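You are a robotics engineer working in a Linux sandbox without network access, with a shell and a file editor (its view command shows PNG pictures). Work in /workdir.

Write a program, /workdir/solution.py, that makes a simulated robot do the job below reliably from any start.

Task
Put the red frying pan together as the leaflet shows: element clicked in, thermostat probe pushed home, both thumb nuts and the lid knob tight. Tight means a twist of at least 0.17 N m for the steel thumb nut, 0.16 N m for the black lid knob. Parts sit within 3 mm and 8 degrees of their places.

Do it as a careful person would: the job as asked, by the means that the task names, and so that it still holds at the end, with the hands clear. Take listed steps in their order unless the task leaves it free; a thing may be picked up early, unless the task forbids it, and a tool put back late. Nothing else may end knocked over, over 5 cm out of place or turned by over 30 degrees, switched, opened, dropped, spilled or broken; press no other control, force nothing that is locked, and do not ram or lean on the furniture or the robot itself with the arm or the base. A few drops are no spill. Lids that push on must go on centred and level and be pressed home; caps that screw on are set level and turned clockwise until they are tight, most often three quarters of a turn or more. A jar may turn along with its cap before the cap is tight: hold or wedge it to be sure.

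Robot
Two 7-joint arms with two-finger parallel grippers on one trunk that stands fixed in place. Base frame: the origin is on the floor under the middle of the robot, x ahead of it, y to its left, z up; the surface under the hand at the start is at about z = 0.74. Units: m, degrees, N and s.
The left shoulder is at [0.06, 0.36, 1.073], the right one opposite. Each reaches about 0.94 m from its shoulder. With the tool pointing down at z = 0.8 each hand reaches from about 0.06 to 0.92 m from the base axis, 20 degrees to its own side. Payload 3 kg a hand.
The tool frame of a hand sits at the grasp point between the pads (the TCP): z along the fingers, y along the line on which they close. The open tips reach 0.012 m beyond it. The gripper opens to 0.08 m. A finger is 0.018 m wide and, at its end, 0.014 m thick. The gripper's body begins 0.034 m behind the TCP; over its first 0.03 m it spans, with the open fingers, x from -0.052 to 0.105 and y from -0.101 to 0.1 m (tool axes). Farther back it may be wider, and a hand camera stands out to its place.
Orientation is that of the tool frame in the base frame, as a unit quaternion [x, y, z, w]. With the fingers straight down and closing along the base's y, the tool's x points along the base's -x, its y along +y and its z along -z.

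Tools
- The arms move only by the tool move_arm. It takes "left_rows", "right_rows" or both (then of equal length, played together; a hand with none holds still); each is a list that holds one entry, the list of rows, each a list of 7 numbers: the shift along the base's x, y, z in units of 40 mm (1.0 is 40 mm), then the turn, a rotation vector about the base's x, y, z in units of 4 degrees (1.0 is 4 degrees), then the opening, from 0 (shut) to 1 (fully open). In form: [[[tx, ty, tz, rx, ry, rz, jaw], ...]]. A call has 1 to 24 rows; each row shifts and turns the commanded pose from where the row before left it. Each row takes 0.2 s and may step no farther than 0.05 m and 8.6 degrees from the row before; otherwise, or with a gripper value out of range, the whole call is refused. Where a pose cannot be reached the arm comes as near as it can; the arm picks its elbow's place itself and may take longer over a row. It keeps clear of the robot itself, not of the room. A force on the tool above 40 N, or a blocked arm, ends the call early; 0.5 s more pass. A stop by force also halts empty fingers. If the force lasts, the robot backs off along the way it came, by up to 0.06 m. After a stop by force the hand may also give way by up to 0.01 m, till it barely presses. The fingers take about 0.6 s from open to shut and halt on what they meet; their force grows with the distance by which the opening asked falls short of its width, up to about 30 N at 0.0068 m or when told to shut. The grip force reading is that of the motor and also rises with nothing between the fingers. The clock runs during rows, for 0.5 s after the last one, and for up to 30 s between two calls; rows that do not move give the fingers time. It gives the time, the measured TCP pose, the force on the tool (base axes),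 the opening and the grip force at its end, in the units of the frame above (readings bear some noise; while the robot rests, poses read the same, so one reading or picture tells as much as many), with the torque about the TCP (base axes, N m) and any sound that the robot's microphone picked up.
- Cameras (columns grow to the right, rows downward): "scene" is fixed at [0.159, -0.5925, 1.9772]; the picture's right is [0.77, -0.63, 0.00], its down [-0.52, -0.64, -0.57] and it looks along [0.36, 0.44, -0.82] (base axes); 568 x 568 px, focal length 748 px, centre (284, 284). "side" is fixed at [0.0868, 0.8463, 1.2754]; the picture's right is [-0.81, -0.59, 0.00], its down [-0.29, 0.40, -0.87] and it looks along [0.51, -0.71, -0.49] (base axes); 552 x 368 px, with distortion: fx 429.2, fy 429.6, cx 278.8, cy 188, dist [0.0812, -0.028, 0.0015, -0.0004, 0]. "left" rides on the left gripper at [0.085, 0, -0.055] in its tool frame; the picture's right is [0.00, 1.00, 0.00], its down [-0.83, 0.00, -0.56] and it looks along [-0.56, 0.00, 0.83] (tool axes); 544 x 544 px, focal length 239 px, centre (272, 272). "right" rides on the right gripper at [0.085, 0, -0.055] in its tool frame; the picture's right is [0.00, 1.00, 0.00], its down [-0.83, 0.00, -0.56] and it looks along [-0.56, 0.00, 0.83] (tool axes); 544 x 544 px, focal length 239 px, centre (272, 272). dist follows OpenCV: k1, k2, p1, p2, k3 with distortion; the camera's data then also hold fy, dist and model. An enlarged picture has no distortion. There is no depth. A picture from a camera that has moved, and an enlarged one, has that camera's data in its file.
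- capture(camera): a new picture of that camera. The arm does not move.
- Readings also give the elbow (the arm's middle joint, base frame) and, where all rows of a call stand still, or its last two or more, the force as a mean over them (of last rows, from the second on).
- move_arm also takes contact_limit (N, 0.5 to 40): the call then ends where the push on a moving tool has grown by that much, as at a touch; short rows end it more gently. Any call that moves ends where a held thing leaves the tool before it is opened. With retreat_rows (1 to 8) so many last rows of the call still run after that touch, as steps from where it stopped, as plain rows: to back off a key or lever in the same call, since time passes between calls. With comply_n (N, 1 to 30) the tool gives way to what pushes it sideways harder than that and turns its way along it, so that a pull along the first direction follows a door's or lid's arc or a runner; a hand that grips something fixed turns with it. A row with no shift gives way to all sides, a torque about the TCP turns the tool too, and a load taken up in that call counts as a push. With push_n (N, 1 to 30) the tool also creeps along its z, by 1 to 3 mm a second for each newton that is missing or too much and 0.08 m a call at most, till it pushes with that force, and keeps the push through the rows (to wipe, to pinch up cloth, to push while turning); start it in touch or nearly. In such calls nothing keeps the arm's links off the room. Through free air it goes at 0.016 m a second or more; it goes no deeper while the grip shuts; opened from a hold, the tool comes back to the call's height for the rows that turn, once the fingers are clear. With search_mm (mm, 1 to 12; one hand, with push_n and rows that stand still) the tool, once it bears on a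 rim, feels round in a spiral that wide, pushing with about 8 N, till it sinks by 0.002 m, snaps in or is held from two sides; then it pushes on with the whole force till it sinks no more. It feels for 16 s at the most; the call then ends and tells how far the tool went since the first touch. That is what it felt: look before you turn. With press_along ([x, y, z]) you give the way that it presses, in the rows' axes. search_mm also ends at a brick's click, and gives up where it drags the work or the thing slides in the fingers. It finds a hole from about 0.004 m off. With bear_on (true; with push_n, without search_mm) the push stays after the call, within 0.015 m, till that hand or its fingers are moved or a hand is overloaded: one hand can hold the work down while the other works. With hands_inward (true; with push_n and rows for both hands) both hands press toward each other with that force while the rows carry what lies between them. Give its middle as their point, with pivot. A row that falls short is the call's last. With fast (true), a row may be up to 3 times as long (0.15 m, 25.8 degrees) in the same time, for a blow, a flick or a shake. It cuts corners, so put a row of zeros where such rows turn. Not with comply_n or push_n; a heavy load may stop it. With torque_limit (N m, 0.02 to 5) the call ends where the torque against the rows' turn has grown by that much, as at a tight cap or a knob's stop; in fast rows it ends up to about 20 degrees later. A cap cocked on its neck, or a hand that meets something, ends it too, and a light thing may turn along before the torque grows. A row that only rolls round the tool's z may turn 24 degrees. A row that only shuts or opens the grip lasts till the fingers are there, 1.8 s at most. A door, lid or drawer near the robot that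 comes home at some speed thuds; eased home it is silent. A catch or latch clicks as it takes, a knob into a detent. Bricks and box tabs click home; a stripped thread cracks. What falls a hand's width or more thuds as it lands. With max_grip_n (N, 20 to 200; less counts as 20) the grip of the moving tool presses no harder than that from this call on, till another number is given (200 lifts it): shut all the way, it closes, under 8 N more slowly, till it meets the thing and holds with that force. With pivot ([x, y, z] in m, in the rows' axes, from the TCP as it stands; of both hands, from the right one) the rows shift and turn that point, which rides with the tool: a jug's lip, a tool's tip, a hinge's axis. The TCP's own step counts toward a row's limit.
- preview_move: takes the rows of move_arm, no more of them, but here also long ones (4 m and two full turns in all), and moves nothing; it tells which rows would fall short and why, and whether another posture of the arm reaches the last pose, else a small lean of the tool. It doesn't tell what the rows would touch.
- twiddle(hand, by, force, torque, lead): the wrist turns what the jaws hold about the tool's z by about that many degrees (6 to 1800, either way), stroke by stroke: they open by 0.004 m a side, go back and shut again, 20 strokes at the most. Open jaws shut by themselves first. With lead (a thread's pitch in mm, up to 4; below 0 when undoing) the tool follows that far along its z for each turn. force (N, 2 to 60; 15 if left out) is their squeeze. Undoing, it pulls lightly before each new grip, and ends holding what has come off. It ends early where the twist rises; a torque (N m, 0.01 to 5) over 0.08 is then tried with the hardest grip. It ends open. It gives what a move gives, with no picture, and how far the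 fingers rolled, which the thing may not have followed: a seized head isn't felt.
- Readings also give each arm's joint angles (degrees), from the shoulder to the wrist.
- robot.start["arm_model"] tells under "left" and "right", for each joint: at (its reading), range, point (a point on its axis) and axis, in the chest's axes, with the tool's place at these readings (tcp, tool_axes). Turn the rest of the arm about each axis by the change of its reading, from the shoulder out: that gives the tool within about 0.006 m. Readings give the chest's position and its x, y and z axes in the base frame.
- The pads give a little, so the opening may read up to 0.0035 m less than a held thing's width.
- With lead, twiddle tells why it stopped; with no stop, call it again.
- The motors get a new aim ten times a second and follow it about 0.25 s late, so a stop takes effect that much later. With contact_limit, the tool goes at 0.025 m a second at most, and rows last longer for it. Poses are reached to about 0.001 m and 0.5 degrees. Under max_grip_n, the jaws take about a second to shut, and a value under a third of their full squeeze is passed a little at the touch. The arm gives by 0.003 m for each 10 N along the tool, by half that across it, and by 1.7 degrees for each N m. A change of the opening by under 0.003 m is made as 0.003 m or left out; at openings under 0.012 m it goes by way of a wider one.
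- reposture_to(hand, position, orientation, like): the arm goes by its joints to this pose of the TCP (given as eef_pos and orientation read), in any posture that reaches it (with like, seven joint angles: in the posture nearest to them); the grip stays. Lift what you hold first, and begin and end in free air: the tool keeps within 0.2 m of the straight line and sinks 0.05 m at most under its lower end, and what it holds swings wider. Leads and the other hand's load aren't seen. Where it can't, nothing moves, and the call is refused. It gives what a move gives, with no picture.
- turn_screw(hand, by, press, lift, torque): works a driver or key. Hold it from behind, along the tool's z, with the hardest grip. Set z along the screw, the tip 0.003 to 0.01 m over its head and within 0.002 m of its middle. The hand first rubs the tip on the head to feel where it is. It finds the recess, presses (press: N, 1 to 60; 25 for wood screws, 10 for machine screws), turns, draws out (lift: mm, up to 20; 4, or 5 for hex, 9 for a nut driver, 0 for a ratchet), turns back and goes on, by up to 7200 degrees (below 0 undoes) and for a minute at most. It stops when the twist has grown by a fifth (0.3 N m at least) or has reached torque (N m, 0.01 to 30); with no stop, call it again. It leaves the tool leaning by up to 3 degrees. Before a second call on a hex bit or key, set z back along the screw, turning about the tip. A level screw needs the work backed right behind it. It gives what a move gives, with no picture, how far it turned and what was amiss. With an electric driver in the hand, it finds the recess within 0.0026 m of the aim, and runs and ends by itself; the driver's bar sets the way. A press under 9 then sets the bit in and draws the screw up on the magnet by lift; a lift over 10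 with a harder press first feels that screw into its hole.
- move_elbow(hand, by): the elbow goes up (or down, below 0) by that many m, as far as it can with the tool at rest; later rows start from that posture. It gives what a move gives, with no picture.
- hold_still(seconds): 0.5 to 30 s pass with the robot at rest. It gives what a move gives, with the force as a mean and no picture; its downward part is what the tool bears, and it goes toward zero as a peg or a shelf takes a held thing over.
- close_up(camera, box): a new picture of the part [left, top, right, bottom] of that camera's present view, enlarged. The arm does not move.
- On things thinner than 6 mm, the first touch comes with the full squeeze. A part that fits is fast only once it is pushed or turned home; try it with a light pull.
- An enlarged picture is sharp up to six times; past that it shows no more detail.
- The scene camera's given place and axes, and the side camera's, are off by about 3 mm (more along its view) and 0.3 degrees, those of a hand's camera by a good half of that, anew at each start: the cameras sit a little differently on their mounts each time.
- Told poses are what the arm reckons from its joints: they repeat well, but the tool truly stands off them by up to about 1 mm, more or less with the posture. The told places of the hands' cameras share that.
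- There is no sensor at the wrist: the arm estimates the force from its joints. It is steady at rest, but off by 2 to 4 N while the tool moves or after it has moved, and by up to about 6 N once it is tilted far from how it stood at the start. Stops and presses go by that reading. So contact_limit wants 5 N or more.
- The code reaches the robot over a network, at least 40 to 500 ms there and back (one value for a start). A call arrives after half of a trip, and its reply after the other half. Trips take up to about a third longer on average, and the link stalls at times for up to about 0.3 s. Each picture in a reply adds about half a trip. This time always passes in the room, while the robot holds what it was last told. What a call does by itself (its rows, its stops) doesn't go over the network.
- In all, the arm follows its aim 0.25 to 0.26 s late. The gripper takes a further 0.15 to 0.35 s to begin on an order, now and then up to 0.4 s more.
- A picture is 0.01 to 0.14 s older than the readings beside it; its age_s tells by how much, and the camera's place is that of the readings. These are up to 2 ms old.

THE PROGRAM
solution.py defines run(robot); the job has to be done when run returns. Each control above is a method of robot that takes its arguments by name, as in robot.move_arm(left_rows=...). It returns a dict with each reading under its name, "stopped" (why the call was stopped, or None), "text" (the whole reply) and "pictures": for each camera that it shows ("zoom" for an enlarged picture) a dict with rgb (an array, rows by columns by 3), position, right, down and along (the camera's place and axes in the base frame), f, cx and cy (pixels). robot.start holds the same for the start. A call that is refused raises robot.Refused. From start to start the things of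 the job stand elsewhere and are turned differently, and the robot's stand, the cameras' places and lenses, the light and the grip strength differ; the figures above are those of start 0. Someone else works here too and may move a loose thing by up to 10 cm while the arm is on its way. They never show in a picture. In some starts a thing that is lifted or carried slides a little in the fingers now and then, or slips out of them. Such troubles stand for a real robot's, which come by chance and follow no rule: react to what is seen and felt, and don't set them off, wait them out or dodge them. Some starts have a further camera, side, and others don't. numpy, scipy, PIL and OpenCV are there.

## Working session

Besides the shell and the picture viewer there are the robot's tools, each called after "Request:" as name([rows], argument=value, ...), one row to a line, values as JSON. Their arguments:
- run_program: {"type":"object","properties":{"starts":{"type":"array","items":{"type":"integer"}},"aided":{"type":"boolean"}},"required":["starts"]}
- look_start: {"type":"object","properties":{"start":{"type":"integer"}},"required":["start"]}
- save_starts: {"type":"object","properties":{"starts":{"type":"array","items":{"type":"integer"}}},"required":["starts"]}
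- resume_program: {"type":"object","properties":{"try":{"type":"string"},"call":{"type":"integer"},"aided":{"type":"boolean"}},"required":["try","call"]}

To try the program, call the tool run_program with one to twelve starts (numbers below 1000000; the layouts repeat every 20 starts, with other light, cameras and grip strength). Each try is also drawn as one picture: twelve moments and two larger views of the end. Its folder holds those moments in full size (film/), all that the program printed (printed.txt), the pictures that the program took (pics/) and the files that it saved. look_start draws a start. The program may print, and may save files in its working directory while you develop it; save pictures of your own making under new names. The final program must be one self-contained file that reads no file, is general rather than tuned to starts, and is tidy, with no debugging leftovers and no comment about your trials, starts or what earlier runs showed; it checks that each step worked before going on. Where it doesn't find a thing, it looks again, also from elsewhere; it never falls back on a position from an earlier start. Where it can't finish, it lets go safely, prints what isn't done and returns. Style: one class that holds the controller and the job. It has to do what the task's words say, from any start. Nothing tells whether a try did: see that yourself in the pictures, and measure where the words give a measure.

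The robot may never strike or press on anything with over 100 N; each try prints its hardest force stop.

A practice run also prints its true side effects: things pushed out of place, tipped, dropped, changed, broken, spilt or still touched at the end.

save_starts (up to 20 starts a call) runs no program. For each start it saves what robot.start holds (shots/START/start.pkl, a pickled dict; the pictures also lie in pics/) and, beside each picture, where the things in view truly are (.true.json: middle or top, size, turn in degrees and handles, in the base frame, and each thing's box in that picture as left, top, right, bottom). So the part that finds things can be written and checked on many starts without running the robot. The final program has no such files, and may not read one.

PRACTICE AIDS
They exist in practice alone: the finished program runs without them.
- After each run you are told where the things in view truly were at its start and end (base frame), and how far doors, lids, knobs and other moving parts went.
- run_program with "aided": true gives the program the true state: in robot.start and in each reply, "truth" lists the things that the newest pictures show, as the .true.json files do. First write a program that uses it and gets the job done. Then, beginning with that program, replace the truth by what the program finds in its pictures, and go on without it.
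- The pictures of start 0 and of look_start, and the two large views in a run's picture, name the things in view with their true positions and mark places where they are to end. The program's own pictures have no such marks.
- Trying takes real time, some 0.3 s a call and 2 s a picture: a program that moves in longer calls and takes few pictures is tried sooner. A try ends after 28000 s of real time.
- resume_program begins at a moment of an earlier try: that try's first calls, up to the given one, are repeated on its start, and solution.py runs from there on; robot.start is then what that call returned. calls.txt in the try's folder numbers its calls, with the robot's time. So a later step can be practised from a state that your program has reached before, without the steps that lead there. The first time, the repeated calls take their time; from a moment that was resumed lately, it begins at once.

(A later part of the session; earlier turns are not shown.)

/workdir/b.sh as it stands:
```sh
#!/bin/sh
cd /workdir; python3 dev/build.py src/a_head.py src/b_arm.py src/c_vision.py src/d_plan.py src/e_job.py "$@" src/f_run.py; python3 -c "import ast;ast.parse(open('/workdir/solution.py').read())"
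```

Request:
run_program(starts=[214,215,216,217,218,219,220,221,222,223,224,225])

```text
start 214: the program ran to its end; ended at 1619 s after 560 calls; force stops 0; side effects: none; picture: runs/062_start214/film.png
truly, at the start (base frame, m): frying pan stand middle [0.474, 0.224, 0.783], turned -87.0 degrees; reflector dish middle [0.359, 0.568, 0.752], turned -91.0 degrees; red pan middle [0.532, 0.508, 0.772], turned -91.0 degrees; side handle middle [0.421, -0.024, 0.755], turned -90.0 degrees; side handle middle [0.343, -0.024, 0.755], turned -90.0 degrees; round glass lid middle [0.54, -0.148, 0.77], turned -90.0 degrees; grey thermostat probe middle [0.376, -0.125, 0.761], turned -90.0 degrees; heating element middle [0.364, 0.435, 0.755], turned -91.0 degrees; steel thumb nut middle [0.676, -0.088, 0.747], turned 86.0 degrees; steel thumb nut middle [0.421, 0.063, 0.747], turned 14.0 degrees; black lid knob middle [0.368, -0.194, 0.759], turned -128.0 degrees; cream enamel tray middle [0.465, -0.11, 0.746], turned -90.0 degrees; frying pan leaflet middle [0.803, 0.196, 0.873], turned -94.0 degrees; white enamel tray middle [0.456, 0.51, 0.746], turned -91.0 degrees
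truly, at the end (base frame, m): frying pan stand middle [0.485, 0.225, 0.782], turned -87.0 degrees; reflector dish middle [0.522, 0.228, 0.778], turned -102.0 degrees; red pan middle [0.523, 0.228, 0.826], turned -87.0 degrees; side handle middle [0.516, 0.359, 0.829], turned 93.0 degrees; side handle middle [0.53, 0.097, 0.829], turned -89.0 degrees; round glass lid middle [0.523, 0.228, 0.863], turned -1.0 degrees; grey thermostat probe middle [0.391, 0.22, 0.785], turned -87.0 degrees; heating element middle [0.523, 0.228, 0.785], turned -87.0 degrees; steel thumb nut middle [0.518, 0.34, 0.849], turned 109.0 degrees; steel thumb nut middle [0.529, 0.116, 0.849], turned 69.0 degrees; black lid knob middle [0.523, 0.228, 0.892], turned -26.0 degrees; white enamel tray middle [0.456, 0.51, 0.746], turned -91.0 degrees
Trying again: the probe lies otherwise than it seemed

start 215: the program ran to its end; ended at 1917 s after 658 calls; force stops 0; side effects: none; picture: runs/062_start215/film.png
truly, at the start (base frame, m): frying pan stand middle [0.435, 0.235, 0.783], turned -126.0 degrees; reflector dish middle [0.357, 0.603, 0.752], turned -92.0 degrees; red pan middle [0.529, 0.542, 0.772], turned -92.0 degrees; side handle middle [0.421, -0.024, 0.755], turned -90.0 degrees; side handle middle [0.343, -0.024, 0.755], turned -90.0 degrees; round glass lid middle [0.54, -0.148, 0.77], turned -90.0 degrees; grey thermostat probe middle [0.403, -0.119, 0.761], turned -163.0 degrees; heating element middle [0.361, 0.47, 0.755], turned -92.0 degrees; steel thumb nut middle [0.611, -0.004, 0.751], turned -159.0 degrees; steel thumb nut middle [0.505, 0.001, 0.751], turned -44.0 degrees; black lid knob middle [0.31, -0.206, 0.759], turned -65.0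 degrees; cream enamel tray middle [0.465, -0.11, 0.746], turned -90.0 degrees; white enamel tray middle [0.453, 0.545, 0.746], turned -92.0 degrees; frying pan leaflet middle [0.802, 0.23, 0.873], turned -90.0 degrees
truly, at the end (base frame, m): frying pan stand middle [0.425, 0.156, 0.782], turned -128.0 degrees; reflector dish middle [0.455, 0.132, 0.778], turned -113.0 degrees; red pan middle [0.457, 0.131, 0.826], turned -128.0 degrees; side handle middle [0.377, 0.027, 0.829], turned -127.0 degrees; side handle middle [0.536, 0.235, 0.829], turned 51.0 degrees; round glass lid middle [0.457, 0.131, 0.863], turned 12.0 degrees; grey thermostat probe middle [0.351, 0.213, 0.785], turned -128.0 degrees; heating element middle [0.456, 0.132, 0.785], turned -127.0 degrees; steel thumb nut middle [0.525, 0.22, 0.849], turned -129.0 degrees; steel thumb nut middle [0.388, 0.043, 0.849], turned -58.0 degrees; black lid knob middle [0.457, 0.131, 0.892], turned 37.0 degrees; white enamel tray middle [0.453, 0.545, 0.746], turned -92.0 degrees
Trying again: the right hand met something on its way down
Trying again: the pictures don't show the stand where it was expected
Trying again: the left hand was stopped on its way
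Trying again: the right hand was stopped on its way

start 216: the program ran to its end; ended at 1452 s after 559 calls; force stops 0; side effects: none; picture: runs/062_start216/film.png
truly, at the start (base frame, m): frying pan stand middle [0.507, 0.083, 0.783], turned -92.0 degrees; reflector dish middle [0.403, 0.493, 0.752], turned -88.0 degrees; red pan middle [0.578, 0.442, 0.772], turned -88.0 degrees; side handle middle [0.471, -0.124, 0.755], turned -90.0 degrees; side handle middle [0.393, -0.124, 0.755], turned -90.0 degrees; round glass lid middle [0.59, -0.248, 0.77], turned -90.0 degrees; grey thermostat probe middle [0.454, -0.267, 0.761], turned -178.0 degrees; heating element middle [0.415, 0.36, 0.755], turned -88.0 degrees; steel thumb nut middle [0.711, -0.142, 0.747], turned -31.0 degrees; steel thumb nut middle [0.513, 0.253, 0.747], turned -177.0 degrees; black lid knob middle [0.359, -0.357, 0.755], turned -156.0 degrees; frying pan leaflet middle [0.839, 0.192, 0.873], turned -88.0 degrees; cream enamel tray middle [0.515, -0.21, 0.746], turned -90.0 degrees; white enamel tray middle [0.502, 0.44, 0.746], turned -88.0 degrees
truly, at the end (base frame, m): frying pan stand middle [0.508, 0.082, 0.782], turned -92.0 degrees; reflector dish middle [0.547, 0.08, 0.778], turned -122.0 degrees; red pan middle [0.547, 0.079, 0.826], turned -93.0 degrees; side handle middle [0.552, 0.21, 0.829], turned 88.0 degrees; side handle middle [0.542, -0.052, 0.829], turned -92.0 degrees; round glass lid middle [0.547, 0.079, 0.863], turned -86.0 degrees; grey thermostat probe middle [0.414, 0.085, 0.785], turned -92.0 degrees; heating element middle [0.547, 0.08, 0.785], turned -92.0 degrees; steel thumb nut middle [0.552, 0.191, 0.849], turned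 48.0 degrees; steel thumb nut middle [0.542, -0.033, 0.849], turned 141.0 degrees; black lid knob middle [0.547, 0.079, 0.892], turned -152.0 degrees

start 217: the program ran to its end; ended at 1512 s after 587 calls; force stops 0; side effects: none; picture: runs/062_start217/film.png
truly, at the start (base frame, m): frying pan stand middle [0.451, 0.089, 0.783], turned -84.0 degrees; reflector dish middle [0.366, 0.472, 0.752], turned -88.0 degrees; red pan middle [0.541, 0.421, 0.772], turned -88.0 degrees; side handle middle [0.436, -0.129, 0.755], turned -90.0 degrees; side handle middle [0.358, -0.129, 0.755], turned -90.0 degrees; round glass lid middle [0.555, -0.253, 0.77], turned -90.0 degrees; grey thermostat probe middle [0.39, -0.23, 0.761], turned -90.0 degrees; heating element middle [0.378, 0.339, 0.755], turned -88.0 degrees; steel thumb nut middle [0.6, -0.117, 0.751], turned -90.0 degrees; steel thumb nut middle [0.463, -0.052, 0.747], turned 37.0 degrees; black lid knob middle [0.355, -0.292, 0.759], turned 124.0 degrees; cream enamel tray middle [0.48, -0.215, 0.746], turned -90.0 degrees; white enamel tray middle [0.465, 0.419, 0.746], turned -88.0 degrees; frying pan leaflet middle [0.784, 0.168, 0.873], turned -90.0 degrees
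truly, at the end (base frame, m): frying pan stand middle [0.451, 0.088, 0.782], turned -84.0 degrees; reflector dish middle [0.49, 0.092, 0.778], turned -113.0 degrees; red pan middle [0.49, 0.091, 0.826], turned -84.0 degrees; side handle middle [0.475, 0.222, 0.829], turned 97.0 degrees; side handle middle [0.505, -0.039, 0.829], turned -85.0 degrees; round glass lid middle [0.491, 0.091, 0.863], turned -131.0 degrees; grey thermostat probe middle [0.358, 0.079, 0.785], turned -84.0 degrees; heating element middle [0.49, 0.092, 0.785], turned -84.0 degrees; steel thumb nut middle [0.479, 0.203, 0.849], turned -78.0 degrees; steel thumb nut middle [0.502, -0.02, 0.849], turned 31.0 degrees; black lid knob middle [0.491, 0.091, 0.892], turned 114.0 degrees

start 218: the program ran to its end; ended at 1562 s after 599 calls; force stops 0; side effects: none; picture: runs/062_start218/film.png
truly, at the start (base frame, m): frying pan stand middle [0.746, 0.079, 0.783], turned -89.0 degrees; reflector dish middle [0.617, 0.416, 0.752], turned -90.0 degrees; red pan middle [0.791, 0.36, 0.772], turned -90.0 degrees; side handle middle [0.671, -0.174, 0.755], turned -90.0 degrees; side handle middle [0.593, -0.174, 0.755], turned -90.0 degrees; round glass lid middle [0.79, -0.298, 0.77], turned -90.0 degrees; grey thermostat probe middle [0.596, -0.257, 0.761], turned 83.0 degrees; heating element middle [0.625, 0.283, 0.755], turned -90.0 degrees; steel thumb nut middle [0.818, -0.112, 0.747], turned -38.0 degrees; steel thumb nut middle [0.675, -0.092, 0.747], turned -131.0 degrees; black lid knob middle [0.58, -0.376, 0.759], turned -152.0 degrees; white enamel tray middle [0.715, 0.36, 0.746], turned -90.0 degrees
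truly, at the end (base frame, m): frying pan stand middle [0.675, 0.118, 0.782], turned -90.0 degrees; reflector dish middle [0.712, 0.118, 0.778], turned -104.0 degrees; red pan middle [0.714, 0.117, 0.826], turned -90.0 degrees; side handle middle [0.715, -0.014, 0.829], turned -91.0 degrees; side handle middle [0.712, 0.248, 0.829], turned 90.0 degrees; round glass lid middle [0.715, 0.116, 0.863], turned -116.0 degrees; grey thermostat probe middle [0.581, 0.118, 0.785], turned -90.0 degrees; heating element middle [0.713, 0.118, 0.785], turned -89.0 degrees; steel thumb nut middle [0.714, 0.229, 0.849], turned -38.0 degrees; steel thumb nut middle [0.715, 0.005, 0.849], turned -138.0 degrees; black lid knob middle [0.715, 0.116, 0.892], turned 6.0 degrees
Trying again: the pictures don't show the stand where it was expected

start 219: the program ran to its end; ended at 1534 s after 607 calls; force stops 0; side effects: none; picture: runs/062_start219/film.png
truly, at the start (base frame, m): frying pan stand middle [0.581, 0.024, 0.783], turned -157.0 degrees; reflector dish middle [0.469, 0.398, 0.752], turned -88.0 degrees; red pan middle [0.645, 0.35, 0.772], turned -88.0 degrees; side handle middle [0.521, -0.224, 0.755], turned -90.0 degrees; side handle middle [0.443, -0.224, 0.755], turned -90.0 degrees; round glass lid middle [0.64, -0.348, 0.77], turned -90.0 degrees; grey thermostat probe middle [0.476, -0.325, 0.761], turned -90.0 degrees; heating element middle [0.483, 0.266, 0.755], turned -88.0 degrees; steel thumb nut middle [0.744, -0.163, 0.747], turned -171.0 degrees; steel thumb nut middle [0.631, -0.197, 0.751], turned 178.0 degrees; black lid knob middle [0.438, -0.416, 0.759], turned -47.0 degrees; cream enamel tray middle [0.565, -0.31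, 0.746], turned -90.0 degrees; frying pan leaflet middle [0.893, 0.069, 0.873], turned -93.0 degrees; white enamel tray middle [0.569, 0.346, 0.746], turned -88.0 degrees
truly, at the end (base frame, m): frying pan stand middle [0.586, 0.023, 0.782], turned -157.0 degrees; reflector dish middle [0.6, -0.012, 0.778], turned -140.0 degrees; red pan middle [0.601, -0.012, 0.826], turned -157.0 degrees; side handle middle [0.722, 0.038, 0.829], turned 23.0 degrees; side handle middle [0.481, -0.064, 0.829], turned -157.0 degrees; round glass lid middle [0.602, -0.012, 0.863], turned 34.0 degrees; grey thermostat probe middle [0.549, 0.109, 0.785], turned -157.0 degrees; heating element middle [0.601, -0.012, 0.785], turned -157.0 degrees; steel thumb nut middle [0.498, -0.056, 0.849], turned -146.0 degrees; steel thumb nut middle [0.705, 0.031, 0.849], turned 130.0 degrees; black lid knob middle [0.602, -0.012, 0.892], turned 125.0 degrees
Trying again: the dish doesn't sit right
Trying again: the fingers missed the dish

start 220: the program ran to its end; ended at 409 s after 174 calls; force stops 0; side effects: none; picture: runs/062_start220/film.png
truly, at the start (base frame, m): frying pan stand middle [0.706, 0.113, 0.783], turned 162.0 degrees; reflector dish middle [0.575, 0.508, 0.752], turned -91.0 degrees; red pan middle [0.748, 0.449, 0.772], turned -91.0 degrees; side handle middle [0.621, -0.124, 0.755], turned -90.0 degrees; side handle middle [0.543, -0.124, 0.755], turned -90.0 degrees; round glass lid middle [0.74, -0.248, 0.77], turned -90.0 degrees; grey thermostat probe middle [0.566, -0.219, 0.761], turned 32.0 degrees; heating element middle [0.58, 0.375, 0.755], turned -91.0 degrees; steel thumb nut middle [0.785, -0.112, 0.751], turned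 -90.0 degrees; steel thumb nut middle [0.705, -0.112, 0.751], turned -90.0 degrees; black lid knob middle [0.521, -0.357, 0.755], turned -134.0 degrees; cream enamel tray middle [0.665, -0.21, 0.746], turned -90.0 degrees; white enamel tray middle [0.672, 0.45, 0.746], turned -91.0 degrees
truly, at the end (base frame, m): frying pan stand middle [0.758, 0.098, 0.783], turned 166.0 degrees; reflector dish middle [0.749, 0.06, 0.778], turned -60.0 degrees; red pan middle [0.748, 0.059, 0.826], turned -14.0 degrees; side handle middle [0.875, 0.029, 0.828], turned -14.0 degrees; side handle middle [0.543, -0.124, 0.755], turned -90.0 degrees; round glass lid middle [0.74, -0.248, 0.77], turned -90.0 degrees; grey thermostat probe middle [0.566, -0.219, 0.761], turned 32.0 degrees; heating element middle [0.748, 0.06, 0.785], turned -14.0 degrees; steel thumb nut middle [0.785, -0.112, 0.751], turned -90.0 degrees; steel thumb nut middle [0.705, -0.112, 0.751], turned -90.0 degrees; black lid knob middle [0.521, -0.357, 0.755], turned -134.0 degrees
Trying again: the pictures don't show the stand where it was expected
Trying again: the left hand has no view of the handle
Trying again: the left hand has no view of the handle
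Trying again: the left hand has no view of the handle
Trying again: the left hand has no view of the handle
Trying again: the left hand has no view of the handle
Trying again: the left hand has no view of the handle
Trying again: the left hand has no view of the handle
Trying again: the left hand has no view of the handle
Trying again: the left hand has no view of the handle
Trying again: the left hand has no view of the handle
Trying again: the left hand has no view of the handle
Not done: first handle, second handle, first nut, second nut, lid, knob, probe (the left hand has no view of the handle)

start 221: the program ran to its end; ended at 1561 s after 547 calls; force stops 0; side effects: none; picture: runs/062_start221/film.png
truly, at the start (base frame, m): frying pan stand middle [0.494, 0.142, 0.783], turned -105.0 degrees; reflector dish middle [0.403, 0.502, 0.752], turned -92.0 degrees; red pan middle [0.574, 0.439, 0.772], turned -92.0 degrees; side handle middle [0.466, -0.129, 0.755], turned -90.0 degrees; side handle middle [0.379, -0.133, 0.755], turned 111.0 degrees; round glass lid middle [0.585, -0.253, 0.77], turned -90.0 degrees; grey thermostat probe middle [0.424, -0.241, 0.761], turned 36.0 degrees; heating element middle [0.405, 0.369, 0.755], turned -92.0 degrees; steel thumb nut middle [0.795, -0.129, 0.747], turned -44.0 degrees; steel thumb nut middle [0.557, -0.044, 0.747], turned -25.0 degrees; black lid knob middle [0.37, -0.328, 0.759], turned -88.0 degrees; cream enamel tray middle [0.51, -0.215, 0.746], turned -90.0 degrees; frying pan leaflet middle [0.845, 0.18, 0.873], turned -74.0 degrees; white enamel tray middle [0.498, 0.442, 0.746], turned -92.0 degrees
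truly, at the end (base frame, m): frying pan stand middle [0.499, 0.144, 0.782], turned -105.0 degrees; reflector dish middle [0.536, 0.134, 0.778], turned -105.0 degrees; red pan middle [0.537, 0.133, 0.826], turned -106.0 degrees; side handle middle [0.572, 0.26, 0.829], turned 74.0 degrees; side handle middle [0.502, 0.007, 0.829], turned -106.0 degrees; round glass lid middle [0.537, 0.133, 0.863], turned 135.0 degrees; grey thermostat probe middle [0.409, 0.17, 0.785], turned -105.0 degrees; heating element middle [0.537, 0.134, 0.785], turned -106.0 degrees; steel thumb nut middle [0.567, 0.241, 0.849], turned -27.0 degrees; steel thumb nut middle [0.507, 0.025, 0.849], turned -72.0 degrees; black lid knob middle [0.537, 0.133, 0.892], turned -149.0 degrees

start 222: the program ran to its end; ended at 1397 s after 537 calls; force stops 0; side effects: none; picture: runs/062_start222/film.png
truly, at the start (base frame, m): frying pan stand middle [0.612, 0.092, 0.783], turned 77.0 degrees; reflector dish middle [0.529, 0.426, 0.752], turned -88.0 degrees; red pan middle [0.705, 0.376, 0.772], turned -88.0 degrees; side handle middle [0.571, -0.174, 0.755], turned -90.0 degrees; side handle middle [0.493, -0.174, 0.755], turned -90.0 degrees; round glass lid middle [0.69, -0.298, 0.77], turned -90.0 degrees; grey thermostat probe middle [0.526, -0.275, 0.761], turned -90.0 degrees; heating element middle [0.541, 0.294, 0.755], turned -88.0 degrees; steel thumb nut middle [0.772, -0.148, 0.751], turned -78.0 degrees; steel thumb nut middle [0.641, -0.15, 0.751], turned 77.0 degrees; black lid knob middle [0.506, -0.337, 0.759], turned 22.0 degrees; cream enamel tray middle [0.615, -0.26, 0.746], turned -90.0 degrees; white enamel tray middle [0.629, 0.374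, 0.746], turned -88.0 degrees; frying pan leaflet middle [0.949, 0.114, 0.873], turned -92.0 degrees
truly, at the end (base frame, m): frying pan stand middle [0.607, 0.096, 0.782], turned 77.0 degrees; reflector dish middle [0.569, 0.106, 0.778], turned -118.0 degrees; red pan middle [0.569, 0.103, 0.826], turned -103.0 degrees; side handle middle [0.598, 0.231, 0.829], turned 77.0 degrees; side handle middle [0.54, -0.025, 0.829], turned -104.0 degrees; round glass lid middle [0.57, 0.104, 0.863], turned -93.0 degrees; grey thermostat probe middle [0.698, 0.075, 0.785], turned 77.0 degrees; heating element middle [0.569, 0.105, 0.785], turned -104.0 degrees; steel thumb nut middle [0.544, -0.006, 0.849], turned -69.0 degrees; steel thumb nut middle [0.595, 0.213, 0.849], turned 55.0 degrees; black lid knob middle [0.57, 0.104, 0.892], turned 4.0 degrees

start 223: the program ran to its end; ended at 1505 s after 623 calls; force stops 1, the hardest at 40 N; side effects: none; picture: runs/062_start223/film.png
truly, at the start (base frame, m): frying pan stand middle [0.593, 0.068, 0.783], turned -99.0 degrees; reflector dish middle [0.458, 0.448, 0.752], turned -82.0 degrees; red pan middle [0.638, 0.418, 0.772], turned -82.0 degrees; side handle middle [0.515, -0.182, 0.755], turned -92.0 degrees; side handle middle [0.437, -0.179, 0.755], turned -92.0 degrees; round glass lid middle [0.63, -0.31, 0.77], turned -92.0 degrees; grey thermostat probe middle [0.471, -0.285, 0.761], turned -141.0 degrees; heating element middle [0.485, 0.318, 0.755], turned -82.0 degrees; steel thumb nut middle [0.762, -0.217, 0.747], turned -50.0 degrees; steel thumb nut middle [0.657, -0.093, 0.747], turned -10.0 degrees; black lid knob middle [0.453, -0.384, 0.759], turned 23.0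 degrees; cream enamel tray middle [0.556, -0.269, 0.746], turned -92.0 degrees; white enamel tray middle [0.563, 0.407, 0.746], turned -82.0 degrees
truly, at the end (base frame, m): frying pan stand middle [0.601, 0.067, 0.782], turned -99.0 degrees; reflector dish middle [0.638, 0.06, 0.778], turned -106.0 degrees; red pan middle [0.64, 0.06, 0.826], turned -99.0 degrees; side handle middle [0.619, -0.07, 0.829], turned -101.0 degrees; side handle middle [0.659, 0.19, 0.829], turned 81.0 degrees; round glass lid middle [0.64, 0.06, 0.863], turned -2.0 degrees; grey thermostat probe middle [0.508, 0.082, 0.785], turned -99.0 degrees; heating element middle [0.639, 0.061, 0.785], turned -99.0 degrees; steel thumb nut middle [0.657, 0.171, 0.849], turned 5.0 degrees; steel thumb nut middle [0.622, -0.051, 0.849], turned -39.0 degrees; black lid knob middle [0.64, 0.06, 0.892], turned 143.0 degrees
Trying again: the fingers missed the knob
Trying again: the right hand fell short
Trying again: the pictures don't show the probe where it was expected

start 224: the program ran to its end; ended at 1392 s after 555 calls; force stops 0; side effects: none; picture: runs/062_start224/film.png
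truly, at the start (base frame, m): frying pan stand middle [0.458, 0.078, 0.783], turned 179.0 degrees; reflector dish middle [0.423, 0.427, 0.752], turned -89.0 degrees; red pan middle [0.599, 0.376, 0.772], turned -89.0 degrees; side handle middle [0.471, -0.174, 0.755], turned -90.0 degrees; side handle middle [0.382, -0.162, 0.755], turned 80.0 degrees; round glass lid middle [0.59, -0.298, 0.77], turned -90.0 degrees; grey thermostat probe middle [0.426, -0.275, 0.761], turned -90.0 degrees; heating element middle [0.434, 0.295, 0.755], turned -89.0 degrees; steel thumb nut middle [0.651, -0.182, 0.751], turned 88.0 degrees; steel thumb nut middle [0.61, -0.074, 0.747], turned 168.0 degrees; black lid knob middle [0.428, -0.335, 0.759], turned -73.0 degrees; cream enamel tray middle [0.515, -0.26, 0.746], turned -90.0 degrees; frying pan leaflet middle [0.852, 0.085, 0.873], turned -97.0 degrees; white enamel tray middle [0.523, 0.374, 0.746], turned -89.0 degrees
truly, at the end (base frame, m): frying pan stand middle [0.458, 0.078, 0.782], turned 179.0 degrees; reflector dish middle [0.457, 0.041, 0.778], turned -106.0 degrees; red pan middle [0.456, 0.039, 0.826], turned 178.0 degrees; side handle middle [0.587, 0.036, 0.829], turned -1.0 degrees; side handle middle [0.325, 0.042, 0.829], turned 177.0 degrees; round glass lid middle [0.456, 0.039, 0.863], turned 59.0 degrees; grey thermostat probe middle [0.461, 0.172, 0.785], turned 179.0 degrees; heating element middle [0.457, 0.039, 0.785], turned -1.0 degrees; steel thumb nut middle [0.344, 0.042, 0.849], turned 169.0 degrees; steel thumb nut middle [0.568, 0.036, 0.849], turned 143.0 degrees; black lid knob middle [0.456, 0.039, 0.892], turned 61.0 degrees

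start 225: the program ran to its end; ended at 1483 s after 588 calls; force stops 0; side effects: none; picture: runs/062_start225/film.png
truly, at the start (base frame, m): frying pan stand middle [0.45, 0.102, 0.783], turned -100.0 degrees; reflector dish middle [0.378, 0.479, 0.752], turned -91.0 degrees; red pan middle [0.551, 0.419, 0.772], turned -91.0 degrees; side handle middle [0.419, -0.137, 0.755], turned -89.0 degrees; side handle middle [0.341, -0.138, 0.755], turned -89.0 degrees; round glass lid middle [0.54, -0.26, 0.77], turned -89.0 degrees; grey thermostat probe middle [0.343, -0.24, 0.761], turned 164.0 degrees; heating element middle [0.384, 0.345, 0.755], turned -91.0 degrees; steel thumb nut middle [0.61, -0.059, 0.747], turned 92.0 degrees; steel thumb nut middle [0.439, -0.047, 0.747], turned 142.0 degrees; black lid knob middle [0.311, -0.324, 0.759], turned 94.0 degrees; cream enamel tray middle [0.464, -0.222, 0.746], turned -89.0 degrees; frying pan leaflet middle [0.787, 0.08, 0.873], turned -94.0 degrees; white enamel tray middle [0.475, 0.421, 0.746], turned -91.0 degrees
truly, at the end (base frame, m): frying pan stand middle [0.451, 0.101, 0.782], turned -100.0 degrees; reflector dish middle [0.487, 0.093, 0.778], turned -116.0 degrees; red pan middle [0.489, 0.093, 0.826], turned -101.0 degrees; side handle middle [0.512, 0.222, 0.829], turned 80.0 degrees; side handle middle [0.465, -0.036, 0.829], turned -101.0 degrees; round glass lid middle [0.489, 0.093, 0.863], turned -71.0 degrees; grey thermostat probe middle [0.358, 0.118, 0.785], turned -100.0 degrees; heating element middle [0.489, 0.094, 0.785], turned -100.0 degrees; steel thumb nut middle [0.468, -0.017, 0.849], turned 13.0 degrees; steel thumb nut middle [0.51, 0.203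, 0.849], turned -177.0 degrees; black lid knob middle [0.489, 0.093, 0.892], turned 98.0 degrees
```

```bash
cd /workdir; cat runs/062_start220/printed.txt | head -30; ls runs/062_start220; cut -c1-170 runs/062_start220/calls.txt | sed -n 1,180p | awk '{print}' | head -60; cat r.sh; cat l.sh; cat dev/log.py
```

```text
Trying again: the pictures don't show the stand where it was expected
Trying again: the left hand has no view of the handle
Trying again: the left hand has no view of the handle
Trying again: the left hand has no view of the handle
Trying again: the left hand has no view of the handle
Trying again: the left hand has no view of the handle
Trying again: the left hand has no view of the handle
Trying again: the left hand has no view of the handle
Trying again: the left hand has no view of the handle
Trying again: the left hand has no view of the handle
Trying again: the left hand has no view of the handle
Trying again: the left hand has no view of the handle
Not done: first handle, second handle, first nut, second nut, lid, knob, probe (the left hand has no view of the handle)
calls.txt
film
film.png
pics
printed.txt
solution.py
1 0.2 s close_up
2 0.5 s close_up
3 5.1 s move_arm
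4 5.3 s close_up
5 5.5 s close_up
6 8.0 s move_arm
7 8.1 s capture
8 11.1 s move_arm
9 11.4 s capture
10 14.4 s move_arm
11 14.6 s capture
12 20.1 s move_arm
13 24.4 s move_arm
14 24.5 s capture
15 27.5 s move_arm
16 27.7 s capture
17 31.1 s move_arm
18 31.2 s capture
19 64.0 s move_arm
20 64.2 s close_up
21 66.2 s move_arm
22 66.4 s close_up
23 82.0 s move_arm
24 83.6 s move_arm
25 89.5 s move_arm
26 90.8 s move_arm
27 92.1 s move_arm
28 93.4 s move_arm
29 96.3 s move_arm
30 99.2 s move_arm
31 101.0 s move_arm
32 103.0 s move_arm
33 108.1 s move_arm
34 108.2 s close_up
35 111.1 s move_arm
36 111.3 s close_up
37 118.8 s move_arm
38 120.7 s move_arm
39 124.4 s move_arm
40 124.6 s close_up
41 128.8 s move_arm
42 129.0 s close_up
43 131.9 s move_arm
44 132.0 s close_up
45 164.4 s move_arm
46 164.7 s close_up
47 166.9 s move_arm
48 167.1 s close_up
49 171.4 s move_arm
50 171.6 s close_up
51 173.9 s move_arm
52 174.2 s close_up
53 175.8 s move_arm
54 177.1 s move_arm
55 178.4 s move_arm
56 180.4 s move_arm
57 182.2 s move_arm
58 183.9 s move_arm
59 184.0 s close_up
60 189.9 s move_arm
#!/bin/sh
# usage: r.sh RUN N [extra] : build with the controller state of that moment
cd /workdir; python3 - "$1" "$2" <<'P'
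import sys,pickle,base64,zlib
S=pickle.load(open(f'runs/{sys.argv[1]}/states.pkl','rb')); n=max(k for k in S if k<=int(sys.argv[2])); print('state at',n,'of',sorted(S))
open('dev/blob.py','w').write('BLOB=%r\n'%base64.b64encode(zlib.compress(S[n])))
P
shift; shift; ./b.sh dev/blob.py dev/log.py "$@"
#!/bin/sh
# usage: l.sh run_glob from to : compact log
awk -v a=${2:-0} -v b=${3:-99999} '$1>=a && $1<=b' /workdir/runs/$1/log.txt | sed -E 's/^ +//; s/ +/ /g; s/\[ /[/g; s/ \]/]/g; s/truetilt /tt/; s/, /,/g; s/move_arm //; s/press_along/pa/; s/\x27//g' | cut -c1-${W:-230}

import pickle, time, traceback
np.set_printoptions(precision=1,suppress=True,linewidth=200)
NAMES={'stand':'stand','dish':'reflector','element':'element','pan':'red pan','handle':'handle','nut':'nut','lid':'glass','knob':'knob','probe':'probe','tray':'tray','leaflet':'leaflet'}
OFF={'stand':(0,37.5),'handle':(-19,0),'probe':(0,-11.5),'leaflet':(0,-96.5)}
def true_pose(kind,t):
    z=t['foot_top_z'][0]*1000+(2 if kind=='handle' else 0)
    return frame(t['centre'][0]*1000,t['centre'][1]*1000,z,t['yaw'])@frame(*OFF.get(kind,(0,0)))
def show(p): return f"{p[:3,3]} y{yaw_of(p):.1f} t{tilt_of(p):.1f}"
class Counted:
    def __init__(s,r): s.r=r; s.n=0; s.start=r.start; s.Refused=r.Refused; s.truth=r.start.get('truth') or []; s.t=0; s.first=s.truth
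    def __getattr__(s,name):
        def call(**a):
            s.n+=1; rep=getattr(s.r,name)(**a)
            if rep.get('truth'): s.truth=rep['truth']
            s.t=rep.get('time_s',s.t); return rep
        return call
class PanAssembler(PanAssembler):
    def __init__(s,robot):
        s.out=open('log.txt','w'); s.records=[]; s.states={}; s.sup=[]; s.t0=time.time()
        super().__init__(Counted(robot))
    def log(s,*a): print(f"{s.robot.n:4d} {s.robot.t:5.0f}",*a,file=s.out,flush=True)
    def err(s,kind,pose):
        kind=kind.replace('tumbled ','')
        T=[(true_pose(kind,t),t) for t in s.robot.truth if kind in NAMES and NAMES[kind] in t['name']]
        if not T: return ''
        p,t=min(T,key=lambda e:norm((e[0]-pose)[:3,3]))
        return f"err {(pose-p)[:3,3]} y{wrap(yaw_of(pose)-yaw_of(p),SHAPES[kind].period or 1e-6):.1f} truetilt {t['tilt']}"
    def command(s,name,**a):
        try: r=super().command(name,**a)
        except Setback as e: s.log('  REFUSED',e); raise
        h=a.get('hand') or ('left' if 'left_rows' in a else 'right')
        if r['stopped'] or r.get('heard') or name not in('move_arm','twiddle') or 'push_n' in a or a.get('torque',0)>.3:
            s.log('   >',name,h[0],{k:(np.round(v,2).tolist() if k=='press_along' else v) for k,v in a.items() if 'rows' not in k and k!='hand'},show(s.tool(h)),'F',np.round(r[h+'_ft_force'],1).tolist(),'T',np.round(r[h+'_wrist_torque'],2).tolist(),'w',round(s.opening(h),1),'STOP:'+str(r['stopped'])[13:90] if r['stopped'] else '',
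              {k:v for k,v in r.items() if not k.startswith(('left_','right_','chest','stopped in','stops so','the hardest','strokes')) and k not in('text','pictures','stopped','time_s','truth') and 'joints allow' not in k} or '')
        return r
    def make_view(s,hand,picture):
        v=super().make_view(hand,picture); v.n=s.robot.n; v.truth=s.robot.truth; return v
    def keep(s,what,views,**d):
        s.records.append(dict(what=what,n=s.robot.n,views=[{k:x for k,x in vars(v).items() if k not in('rgb','tone')} for v in views],**d))
        pickle.dump(s.records,open('records.pkl','wb'))
    def best_fit(s,views,name,pose,spread,anchor=None,trials=20):
        p,sup=super().best_fit(views,name,pose,spread,anchor,trials)
        if trials>4:
            s.keep('measure',views,name=name,pose=pose,a=[spread,anchor],k={},result=p,sup=sup,held=s.held,load=s.load and s.load.kind)
            s.log('  M' if spread not in (TILTED,LYING) else '  MT',name,[v.n for v in views],f"sup {sup:.2f} {show(p)} d{(p-pose)[:3,3]} {s.err(name,p)}")
        return p,sup
    def find_attitude(s,views,kind,place):
        t=time.time(); p,sup=super().find_attitude(views,kind,place)
        s.keep('attitude',views,kind=kind,place=place,result=p,sup=sup)
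        s.log('  attitude',kind,p is not None and (show(p),s.err(kind,p)),round(sup,2),round(time.time()-t)); return p,sup
    def turn_up(s,thing):
        s.log('TURN_UP',thing.kind,show(thing.pose)); r=super().turn_up(thing); s.log(' turned up',r,show(thing.pose),s.err(thing.kind,thing.pose)); return r
    def go(s,hand,*w,**k):
        try: super().go(hand,*w,**k)
        except Setback as e:
            s.log('  GO FAILED',show(w[-1]),'at',show(s.tool(hand)),s.reading[hand+'_joint angles'],[v for k,v in s.reading.items() if 'reach' in k]); raise
        j=s.reading[hand+'_joint angles']
        if abs(j[2])>60 or abs(j[4])>75: s.log('  twisted',hand,show(s.tool(hand)),np.round(j),np.round(s.posture(hand,s.tool(hand))))
    def find(s,views,kind,count,known,floor=None,around=None):
        ps=super().find(views,kind,count,known,floor,around)
        s.keep('find',views,kind=kind,count=count,known=[dict(vars(t)) for t in known],floor=floor,around=around,result=ps,first=s.robot.first)
        keep=s.robot.truth; s.robot.truth=[t for v in views for t in v.truth]
        s.log('  find',kind,count,[show(p)+' '+s.err(kind,p) for p in ps]); s.robot.truth=keep; return ps
    def calibrate(s,hand):
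        ok=super().calibrate(hand); d=inverse(CAMERA_MOUNT)@s.mount[hand]; s.log('calibrate',hand,ok,d[:3,3],rotation_between(np.eye(4),d)*10); return ok
    def fetch(s,thing,route):
        s.log(' fetch',thing.kind,route.hand,'grip',show(route.grip.pose),'w',route.grip.width); super().fetch(thing,route)
    def check_load(s,hand):
        super().check_load(hand); d=s.grip.pose@s.held; s.log('  held off',d[:3,3],rotation_between(np.eye(4),d),'w',round(s.opening(hand),1))
    def touch_down(s,hand,goal,lead):
        super().touch_down(hand,goal,lead); s.log('  touch_down',round(s.height_over(goal),1),'xy',(s.load_pose()-goal)[:2,3])
    def let_go(s,hand):
        s.log('  let_go',show(s.load_pose())); super().let_go(hand)
    def set_aside(s,thing,*a):
        s.log('set_aside',thing.kind,show(thing.pose)); r=super().set_aside(thing,*a); s.log(' aside',r,show(thing.pose)); return r
    def wring_knob(s,hand):
        r=super().wring_knob(hand); s.log('  wring_knob',r); return r
    def roll(s,hand,angle,stride,**o):
        r=super().roll(hand,angle,stride,**o)
        if not o: s.log('   roll',angle,s.reading[hand+'_wrist_torque'][2],'g',s.reading[hand+'_finger_force'])
        return r
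    def drag_stand(s,shift): s.log('drag',shift); super().drag_stand(shift)
    def back_off(s): s.log('BACK_OFF'); super().back_off()
    def locate(s,thing): s.log('LOCATE',thing.kind,show(thing.pose)); return super().locate(thing)
    def inspect(s,thing,step):
        r=super().inspect(thing,step); s.log(' inspect',step.name,r,s.misplacement(thing,step),'tilt',round(tilt_of(thing.pose),1)); return r
    def persist(s,action,*a,**k):
        def logged(*a):
            s.states[s.robot.n]=pickle.dumps({k:v for k,v in vars(s).items() if k not in('robot','reading','out','records','states','sup','t0','calibrate_hands','take_stock','fit_part')}); pickle.dump(s.states,open('states.pkl','wb'))
            s.log('==',action.__name__,a[0].name if a else '',f'real {time.time()-s.t0:.0f}')
            try: return action(*a)
            except Setback as e: s.log('SETBACK',e); raise
        return super().persist(logged,*a,**k)
    def restore(s,blob):
        import base64,zlib
        vars(s).update({k:v for k,v in pickle.loads(zlib.decompress(base64.b64decode(blob))).items() if k not in('balked',)})
        s.calibrate_hands=s.take_stock=lambda:None; s.calibrate_hands.__name__='skip'
        global STEPS
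        todo=s.fit_part; s.fit_part=lambda step: step.name in s.fitted or todo(step); s.fit_part.__name__='fit_part'
    def work(s):
        if 'BLOB' in globals(): s.restore(BLOB)
        try: super().work()
        except Exception: s.log(traceback.format_exc()); raise
        s.log('END',f'real {time.time()-s.t0:.0f}')
    def find_port(s,hand,seat):
        n=s.robot.n; z=s.tool(hand)[2,3]
        try: super().find_port(hand,seat)
        finally: s.log('  find_port calls',s.robot.n-n,apply(inverse(seat),s.load_pose()[:3,3]),'dz',round(s.tool(hand)[2,3]-z,1))
    def close_on(s,hand,width):
        r=super().close_on(hand,width)
        if not r: s.log('  close_on',width,'got',round(s.opening(hand),1),s.reading['stopped'],show(s.tool(hand)))
        return r
    def nudge(s,thing):
        s.log('NUDGE',thing.kind,show(thing.pose)); r=super().nudge(thing); s.log(' nudged',r,show(thing.pose),s.err(thing.kind,thing.pose)); return r
```

View /workdir/runs/062_start220/film.png

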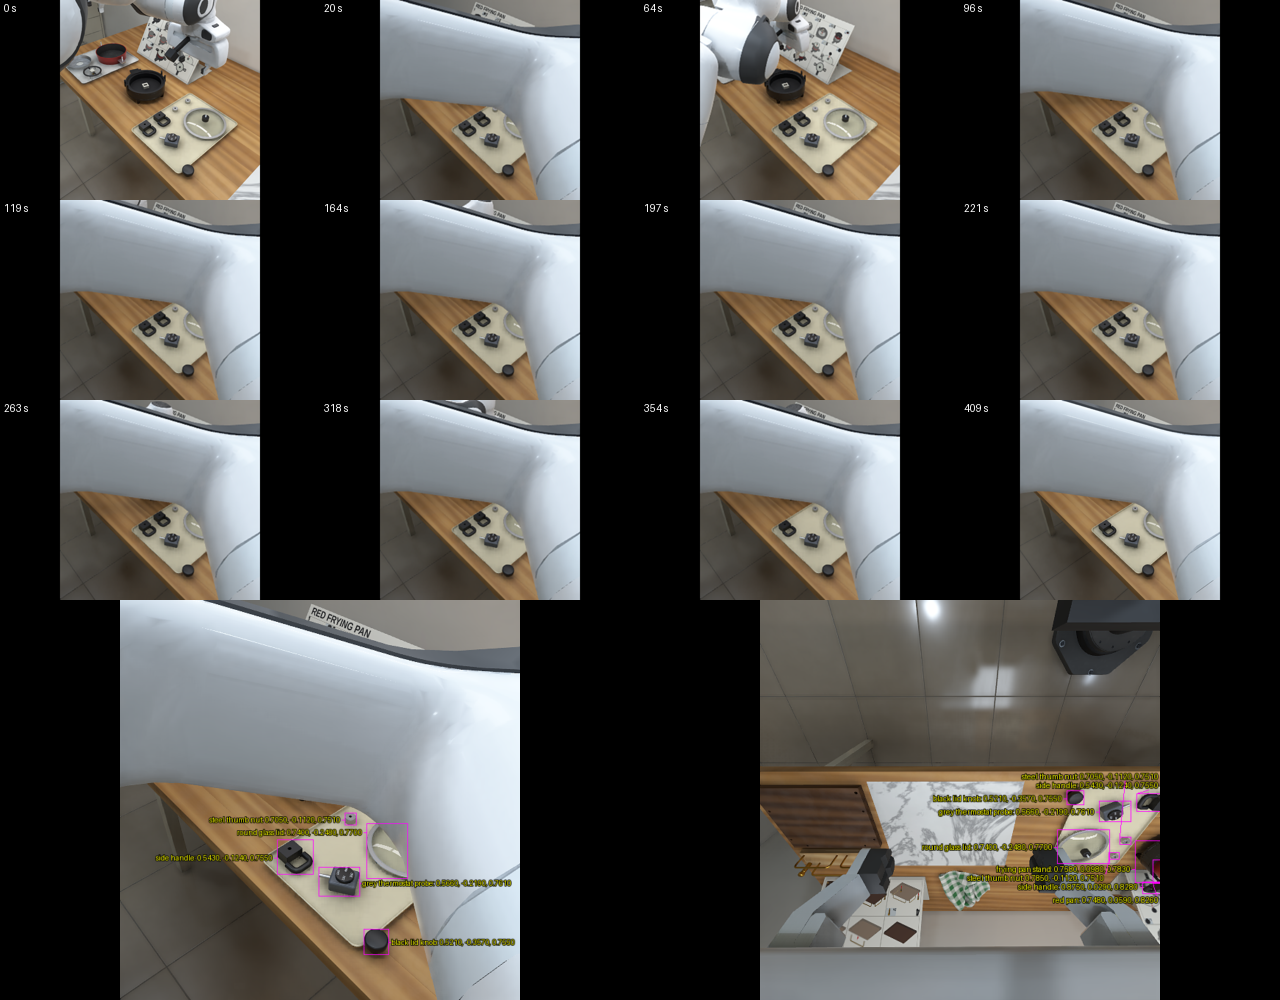

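```bash
cd /workdir; grep -l "LOCATE stand" runs/*/log.txt | while read f; do echo "== $f"; grep -n "LOCATE stand\|drag \|== fit_part" $f | awk '/fit_part/{last=$0} /LOCATE stand|drag /{print substr(last,1,50) " | " substr($0,1,90)}' | head -6; done 2>/dev/null | head -80; echo; grep -h "side effects" -r runs/*/printed.txt 2>/dev/null | head -3; cat dev/t_plan.py
```

```text
== runs/030_start47/log.txt
 | 19:  24    71 LOCATE stand [526.8 104.1 742.5] y-133.4 t0.0
== runs/037_start55/log.txt
 | 17:  23    72 drag [  0. -18.   0.]
 | 25:  33   100 LOCATE stand [465.5 213.  740. ] y-125.5 t0.0
== runs/037_start57/log.txt
30:  42   118 == fit_part dish real 377 | 34:  47   128 LOCATE stand [488.9  93.2 740. ] y-83.7 t0.0
== runs/037_start67/log.txt
18:  22    65 == fit_part dish real 322 | 22:  28    87 LOCATE stand [525.1 104.5 740. ] y-133.4 t0.0
== runs/043_start54/log.txt
16:  18    26 == fit_part dish real 352 | 21:  29    84 LOCATE stand [512.2 225.  740. ] y-87.1 t0.0
== runs/045_start78/log.txt
16:  18    30 == fit_part dish real 330 | 18:  22    66 drag [-6. -6.  0.]
16:  18    30 == fit_part dish real 330 | 20:  39   103 drag [-6.  0.  0.]
16:  18    30 == fit_part dish real 330 | 37:  81   199 LOCATE stand [777.   76.2 740. ] y-88.4 t0.0

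from full import *
class P(PanAssembler):
    def measure_stand(s): pass
    def use(s,h): s.hand=h
    def nearest_hand(s,p): return 'left'
    def press(s,*a,**k): pass
    def drag_stand(s,shift): print('  DRAG',shift); st=s.fitted['stand']; st.pose=shifted(st.pose,shift); s.dragged+=shift
    def fetch(s,thing,route):
        thing.pose=thing.pose@route.take; s.hand=route.hand; s.load=thing; s.held=inverse(route.grip.pose); t=thing.pose@route.grip.pose
        s.txt=f"{thing.kind}:{route.hand[0]}"+(f" lean{tilt_of(route.grip.pose):.0f}" if thing.kind not in('dish','pan') and tilt_of(route.grip.pose)>1 else '')+(' high' if thing.kind=='nut' and route.grip.pose[2,3]>20 else '')+f" c{s.crowding(t,route.grip.opening,s.others()):.1f}"
    def aim(s,*a): pass
    def touch_down(s,h,goal,l): s.goal=goal; return 0
    def load_pose(s): return s.goal
    def click_in(s,*a): return True
    def draw_over_socket(s,*a): pass
    def push_home(s,h,step): s.goal=s.seat_of(step); return True
    def let_go(s,h):
        far=norm((s.goal-s.fitted['stand'].pose)[:2,3])
        print(s.txt+(f' ASIDE{s.goal[:2,3]}' if s.goal[2,3]<750 else ''),end=' | '); s.load.pose=s.goal; s.load=None
    def tighten(s,thing,step):
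        c,ch=s.turning_hand(step.kind,thing.pose,s.others(thing)); print('turn',ch and ch[0][0],end=' | ')
        if ch: s.hand=ch[0]
        return True
    def inspect(s,thing,step): thing.pose=s.seat_of(step); return True
for n in eval(sys.argv[1]):
    s=P(SimpleNamespace(start={f'{h}_grip_width':.08 for h in HANDS})); s.things=true_things(20+n); s.fitted['stand']=s.all_of('stand')[0]
    print('L',n); t0=time.time()
    try:
        s.make_room(); print('  hard',round(s.hardship(s.fitted['stand'].pose),1),round(time.time()-t0),end=' ')
        for st in STEPS: s.fit_part(st)
    except Setback as e: print('FAIL',e)
    print(round(time.time()-t0))
```

```bash
cd /workdir; cat runs/062_start215/printed.txt; sed -n 1,75p runs/062_start215/calls.txt | tr '\n' ';'; echo; ls runs/062_start215/pics | head -40; cat dev/stopat.py dev/stop.py
```

```text
Trying again: the right hand met something on its way down
Trying again: the pictures don't show the stand where it was expected
Trying again: the left hand was stopped on its way
Trying again: the right hand was stopped on its way
1 0.2 s close_up;2 0.8 s close_up;3 6.1 s move_arm;4 6.4 s close_up;5 7.0 s close_up;6 9.5 s move_arm;7 9.8 s capture;8 13.1 s move_arm;9 13.5 s capture;10 16.7 s move_arm;11 17.1 s capture;12 22.8 s move_arm;13 27.2 s move_arm;14 27.6 s capture;15 30.8 s move_arm;16 31.2 s capture;17 34.8 s move_arm;18 35.2 s capture;19 71.0 s move_arm;20 72.1 s move_arm;21 76.4 s move_arm;22 76.7 s close_up;23 79.6 s move_arm;24 80.0 s close_up;25 98.6 s move_arm;26 104.9 s move_arm;27 106.6 s move_arm;28 108.0 s move_arm;29 110.4 s move_arm;30 112.2 s move_arm;31 114.3 s move_arm;32 120.0 s move_arm;33 121.6 s move_arm;34 125.9 s move_arm;35 126.3 s close_up;36 129.2 s move_arm;37 129.5 s close_up;38 137.1 s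 move_arm;39 139.1 s move_arm;40 141.8 s move_arm;41 142.2 s close_up;42 146.9 s move_arm;43 147.2 s close_up;44 150.1 s move_arm;45 150.5 s close_up;46 161.8 s move_arm;47 162.1 s close_up;48 164.7 s move_arm;49 165.0 s close_up;50 166.8 s move_arm;51 169.3 s move_arm;52 172.0 s move_arm;53 173.9 s move_arm;54 174.2 s close_up;55 178.8 s move_arm;56 179.1 s close_up;57 181.4 s move_arm;58 182.8 s move_arm;59 184.3 s move_arm;60 186.7 s move_arm;61 188.6 s move_arm;62 190.4 s move_arm;63 210.9 s move_arm;64 211.2 s close_up;65 214.0 s move_arm;66 214.4 s close_up;67 216.2 s move_arm;68 217.6 s move_arm;69 219.1 s move_arm;70 221.6 s move_arm;71 224.0 s move_arm;72 225.8 s move_arm;73 226.2 s close_up;74 228.3 s move_arm;75 230.2 s move_arm;
000_left.json
000_left.png
000_right.json
000_right.png
000_scene.json
000_scene.png
000_side.json
000_side.png
001_zoom.json
001_zoom.png
002_zoom.json
002_zoom.png
005_zoom.json
005_zoom.png
006_zoom.json
006_zoom.png
008_left.json
008_left.png
011_left.json
011_left.png
013_left.json
013_left.png
017_right.json
017_right.png
020_right.json
020_right.png
022_right.json
022_right.png
028_zoom.json
028_zoom.png
030_zoom.json
030_zoom.png
045_zoom.json
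045_zoom.png
048_zoom.json
048_zoom.png
053_zoom.json
053_zoom.png
056_zoom.json
056_zoom.png
STOP_AT="lid"

class PanAssembler(PanAssembler):
    def fit_part(s, step):
        if step.name == STOP_AT: raise SystemExit
        return super().fit_part(step)
    def work(s):
        with suppress(SystemExit): super().work()
```

```bash
cd /workdir; ./b.sh dev/log.py; wc -l solution.py
```

```text
2162 solution.py
```

Request:
run_program(starts=[220,215], aided=true)

```text
start 220: the program ran to its end; ended at 1937 s after 1193 calls; force stops 0; side effects: none; picture: runs/063_start220/film.png
truly, at the start (base frame, m): frying pan stand middle [0.706, 0.113, 0.783], turned 162.0 degrees; reflector dish middle [0.575, 0.508, 0.752], turned -91.0 degrees; red pan middle [0.748, 0.449, 0.772], turned -91.0 degrees; side handle middle [0.621, -0.124, 0.755], turned -90.0 degrees; side handle middle [0.543, -0.124, 0.755], turned -90.0 degrees; round glass lid middle [0.74, -0.248, 0.77], turned -90.0 degrees; grey thermostat probe middle [0.566, -0.219, 0.761], turned 32.0 degrees; heating element middle [0.58, 0.375, 0.755], turned -91.0 degrees; steel thumb nut middle [0.785, -0.112, 0.751], turned -90.0 degrees; steel thumb nut middle [0.705, -0.112, 0.751], turned -90.0 degrees; black lid knob middle [0.521, -0.357, 0.755], turned -134.0 degrees; cream enamel tray middle [0.665, -0.21, 0.746], turned -90.0 degrees; white enamel tray middle [0.672, 0.45, 0.746], turned -91.0 degrees
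truly, at the end (base frame, m): frying pan stand middle [0.766, 0.083, 0.783], turned 166.0 degrees; reflector dish middle [0.755, 0.045, 0.778], turned -59.0 degrees; red pan middle [0.756, 0.045, 0.826], turned -14.0 degrees; side handle middle [0.625, -0.131, 0.755], turned -92.0 degrees; side handle middle [0.543, -0.124, 0.755], turned -90.0 degrees; round glass lid middle [0.74, -0.248, 0.77], turned -90.0 degrees; grey thermostat probe middle [0.566, -0.219, 0.761], turned 32.0 degrees; heating element middle [0.757, 0.045, 0.785], turned -14.0 degrees; steel thumb nut middle [0.785, -0.112, 0.751], turned -90.0 degrees; steel thumb nut middle [0.705, -0.112, 0.751], turned -90.0 degrees; black lid knob middle [0.521, -0.357, 0.755], turned -134.0 degrees
Trying again: the pictures don't show the stand where it was expected
Trying again: no hand can take the first handle to its place
Trying again: no hand can take the first handle to its place
Trying again: no hand can take the first handle to its place
Trying again: no hand can take the first handle to its place
Trying again: no hand can take the first handle to its place
Trying again: no hand can take the first handle to its place
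Trying again: no hand can take the first handle to its place
Trying again: no hand can take the first handle to its place
Trying again: no hand can take the first handle to its place
Trying again: no hand can take the first handle to its place
Trying again: no hand can take the first handle to its place
Not done: first handle, second handle, first nut, second nut, lid, knob, probe (no hand can take the first handle to its place)

start 215: the program ran to its end; ended at 1944 s after 643 calls; force stops 0; side effects: none; picture: runs/063_start215/film.png
truly, at the start (base frame, m): frying pan stand middle [0.435, 0.235, 0.783], turned -126.0 degrees; reflector dish middle [0.357, 0.603, 0.752], turned -92.0 degrees; red pan middle [0.529, 0.542, 0.772], turned -92.0 degrees; side handle middle [0.421, -0.024, 0.755], turned -90.0 degrees; side handle middle [0.343, -0.024, 0.755], turned -90.0 degrees; round glass lid middle [0.54, -0.148, 0.77], turned -90.0 degrees; grey thermostat probe middle [0.403, -0.119, 0.761], turned -163.0 degrees; heating element middle [0.361, 0.47, 0.755], turned -92.0 degrees; steel thumb nut middle [0.611, -0.004, 0.751], turned -159.0 degrees; steel thumb nut middle [0.505, 0.001, 0.751], turned -44.0 degrees; black lid knob middle [0.31, -0.206, 0.759], turned -65.0 degrees; cream enamel tray middle [0.465, -0.11, 0.746], turned -90.0 degrees; white enamel tray middle [0.453, 0.545, 0.746], turned -92.0 degrees; frying pan leaflet middle [0.802, 0.23, 0.873], turned -90.0 degrees
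truly, at the end (base frame, m): frying pan stand middle [0.447, 0.222, 0.782], turned -124.0 degrees; reflector dish middle [0.478, 0.2, 0.778], turned -109.0 degrees; red pan middle [0.479, 0.2, 0.826], turned -124.0 degrees; side handle middle [0.552, 0.309, 0.829], turned 56.0 degrees; side handle middle [0.407, 0.09, 0.829], turned -125.0 degrees; round glass lid middle [0.48, 0.199, 0.863], turned -89.0 degrees; grey thermostat probe middle [0.369, 0.274, 0.785], turned -124.0 degrees; heating element middle [0.479, 0.2, 0.785], turned 56.0 degrees; steel thumb nut middle [0.417, 0.107, 0.849], turned -141.0 degrees; steel thumb nut middle [0.542, 0.292, 0.849], turned -11.0 degrees; black lid knob middle [0.48, 0.199, 0.892], turned -58.0 degrees; white enamel tray middle [0.453, 0.545, 0.746], turned -92.0 degrees
Trying again: the left hand was stopped on its way
Trying again: the left hand was stopped on its way
```

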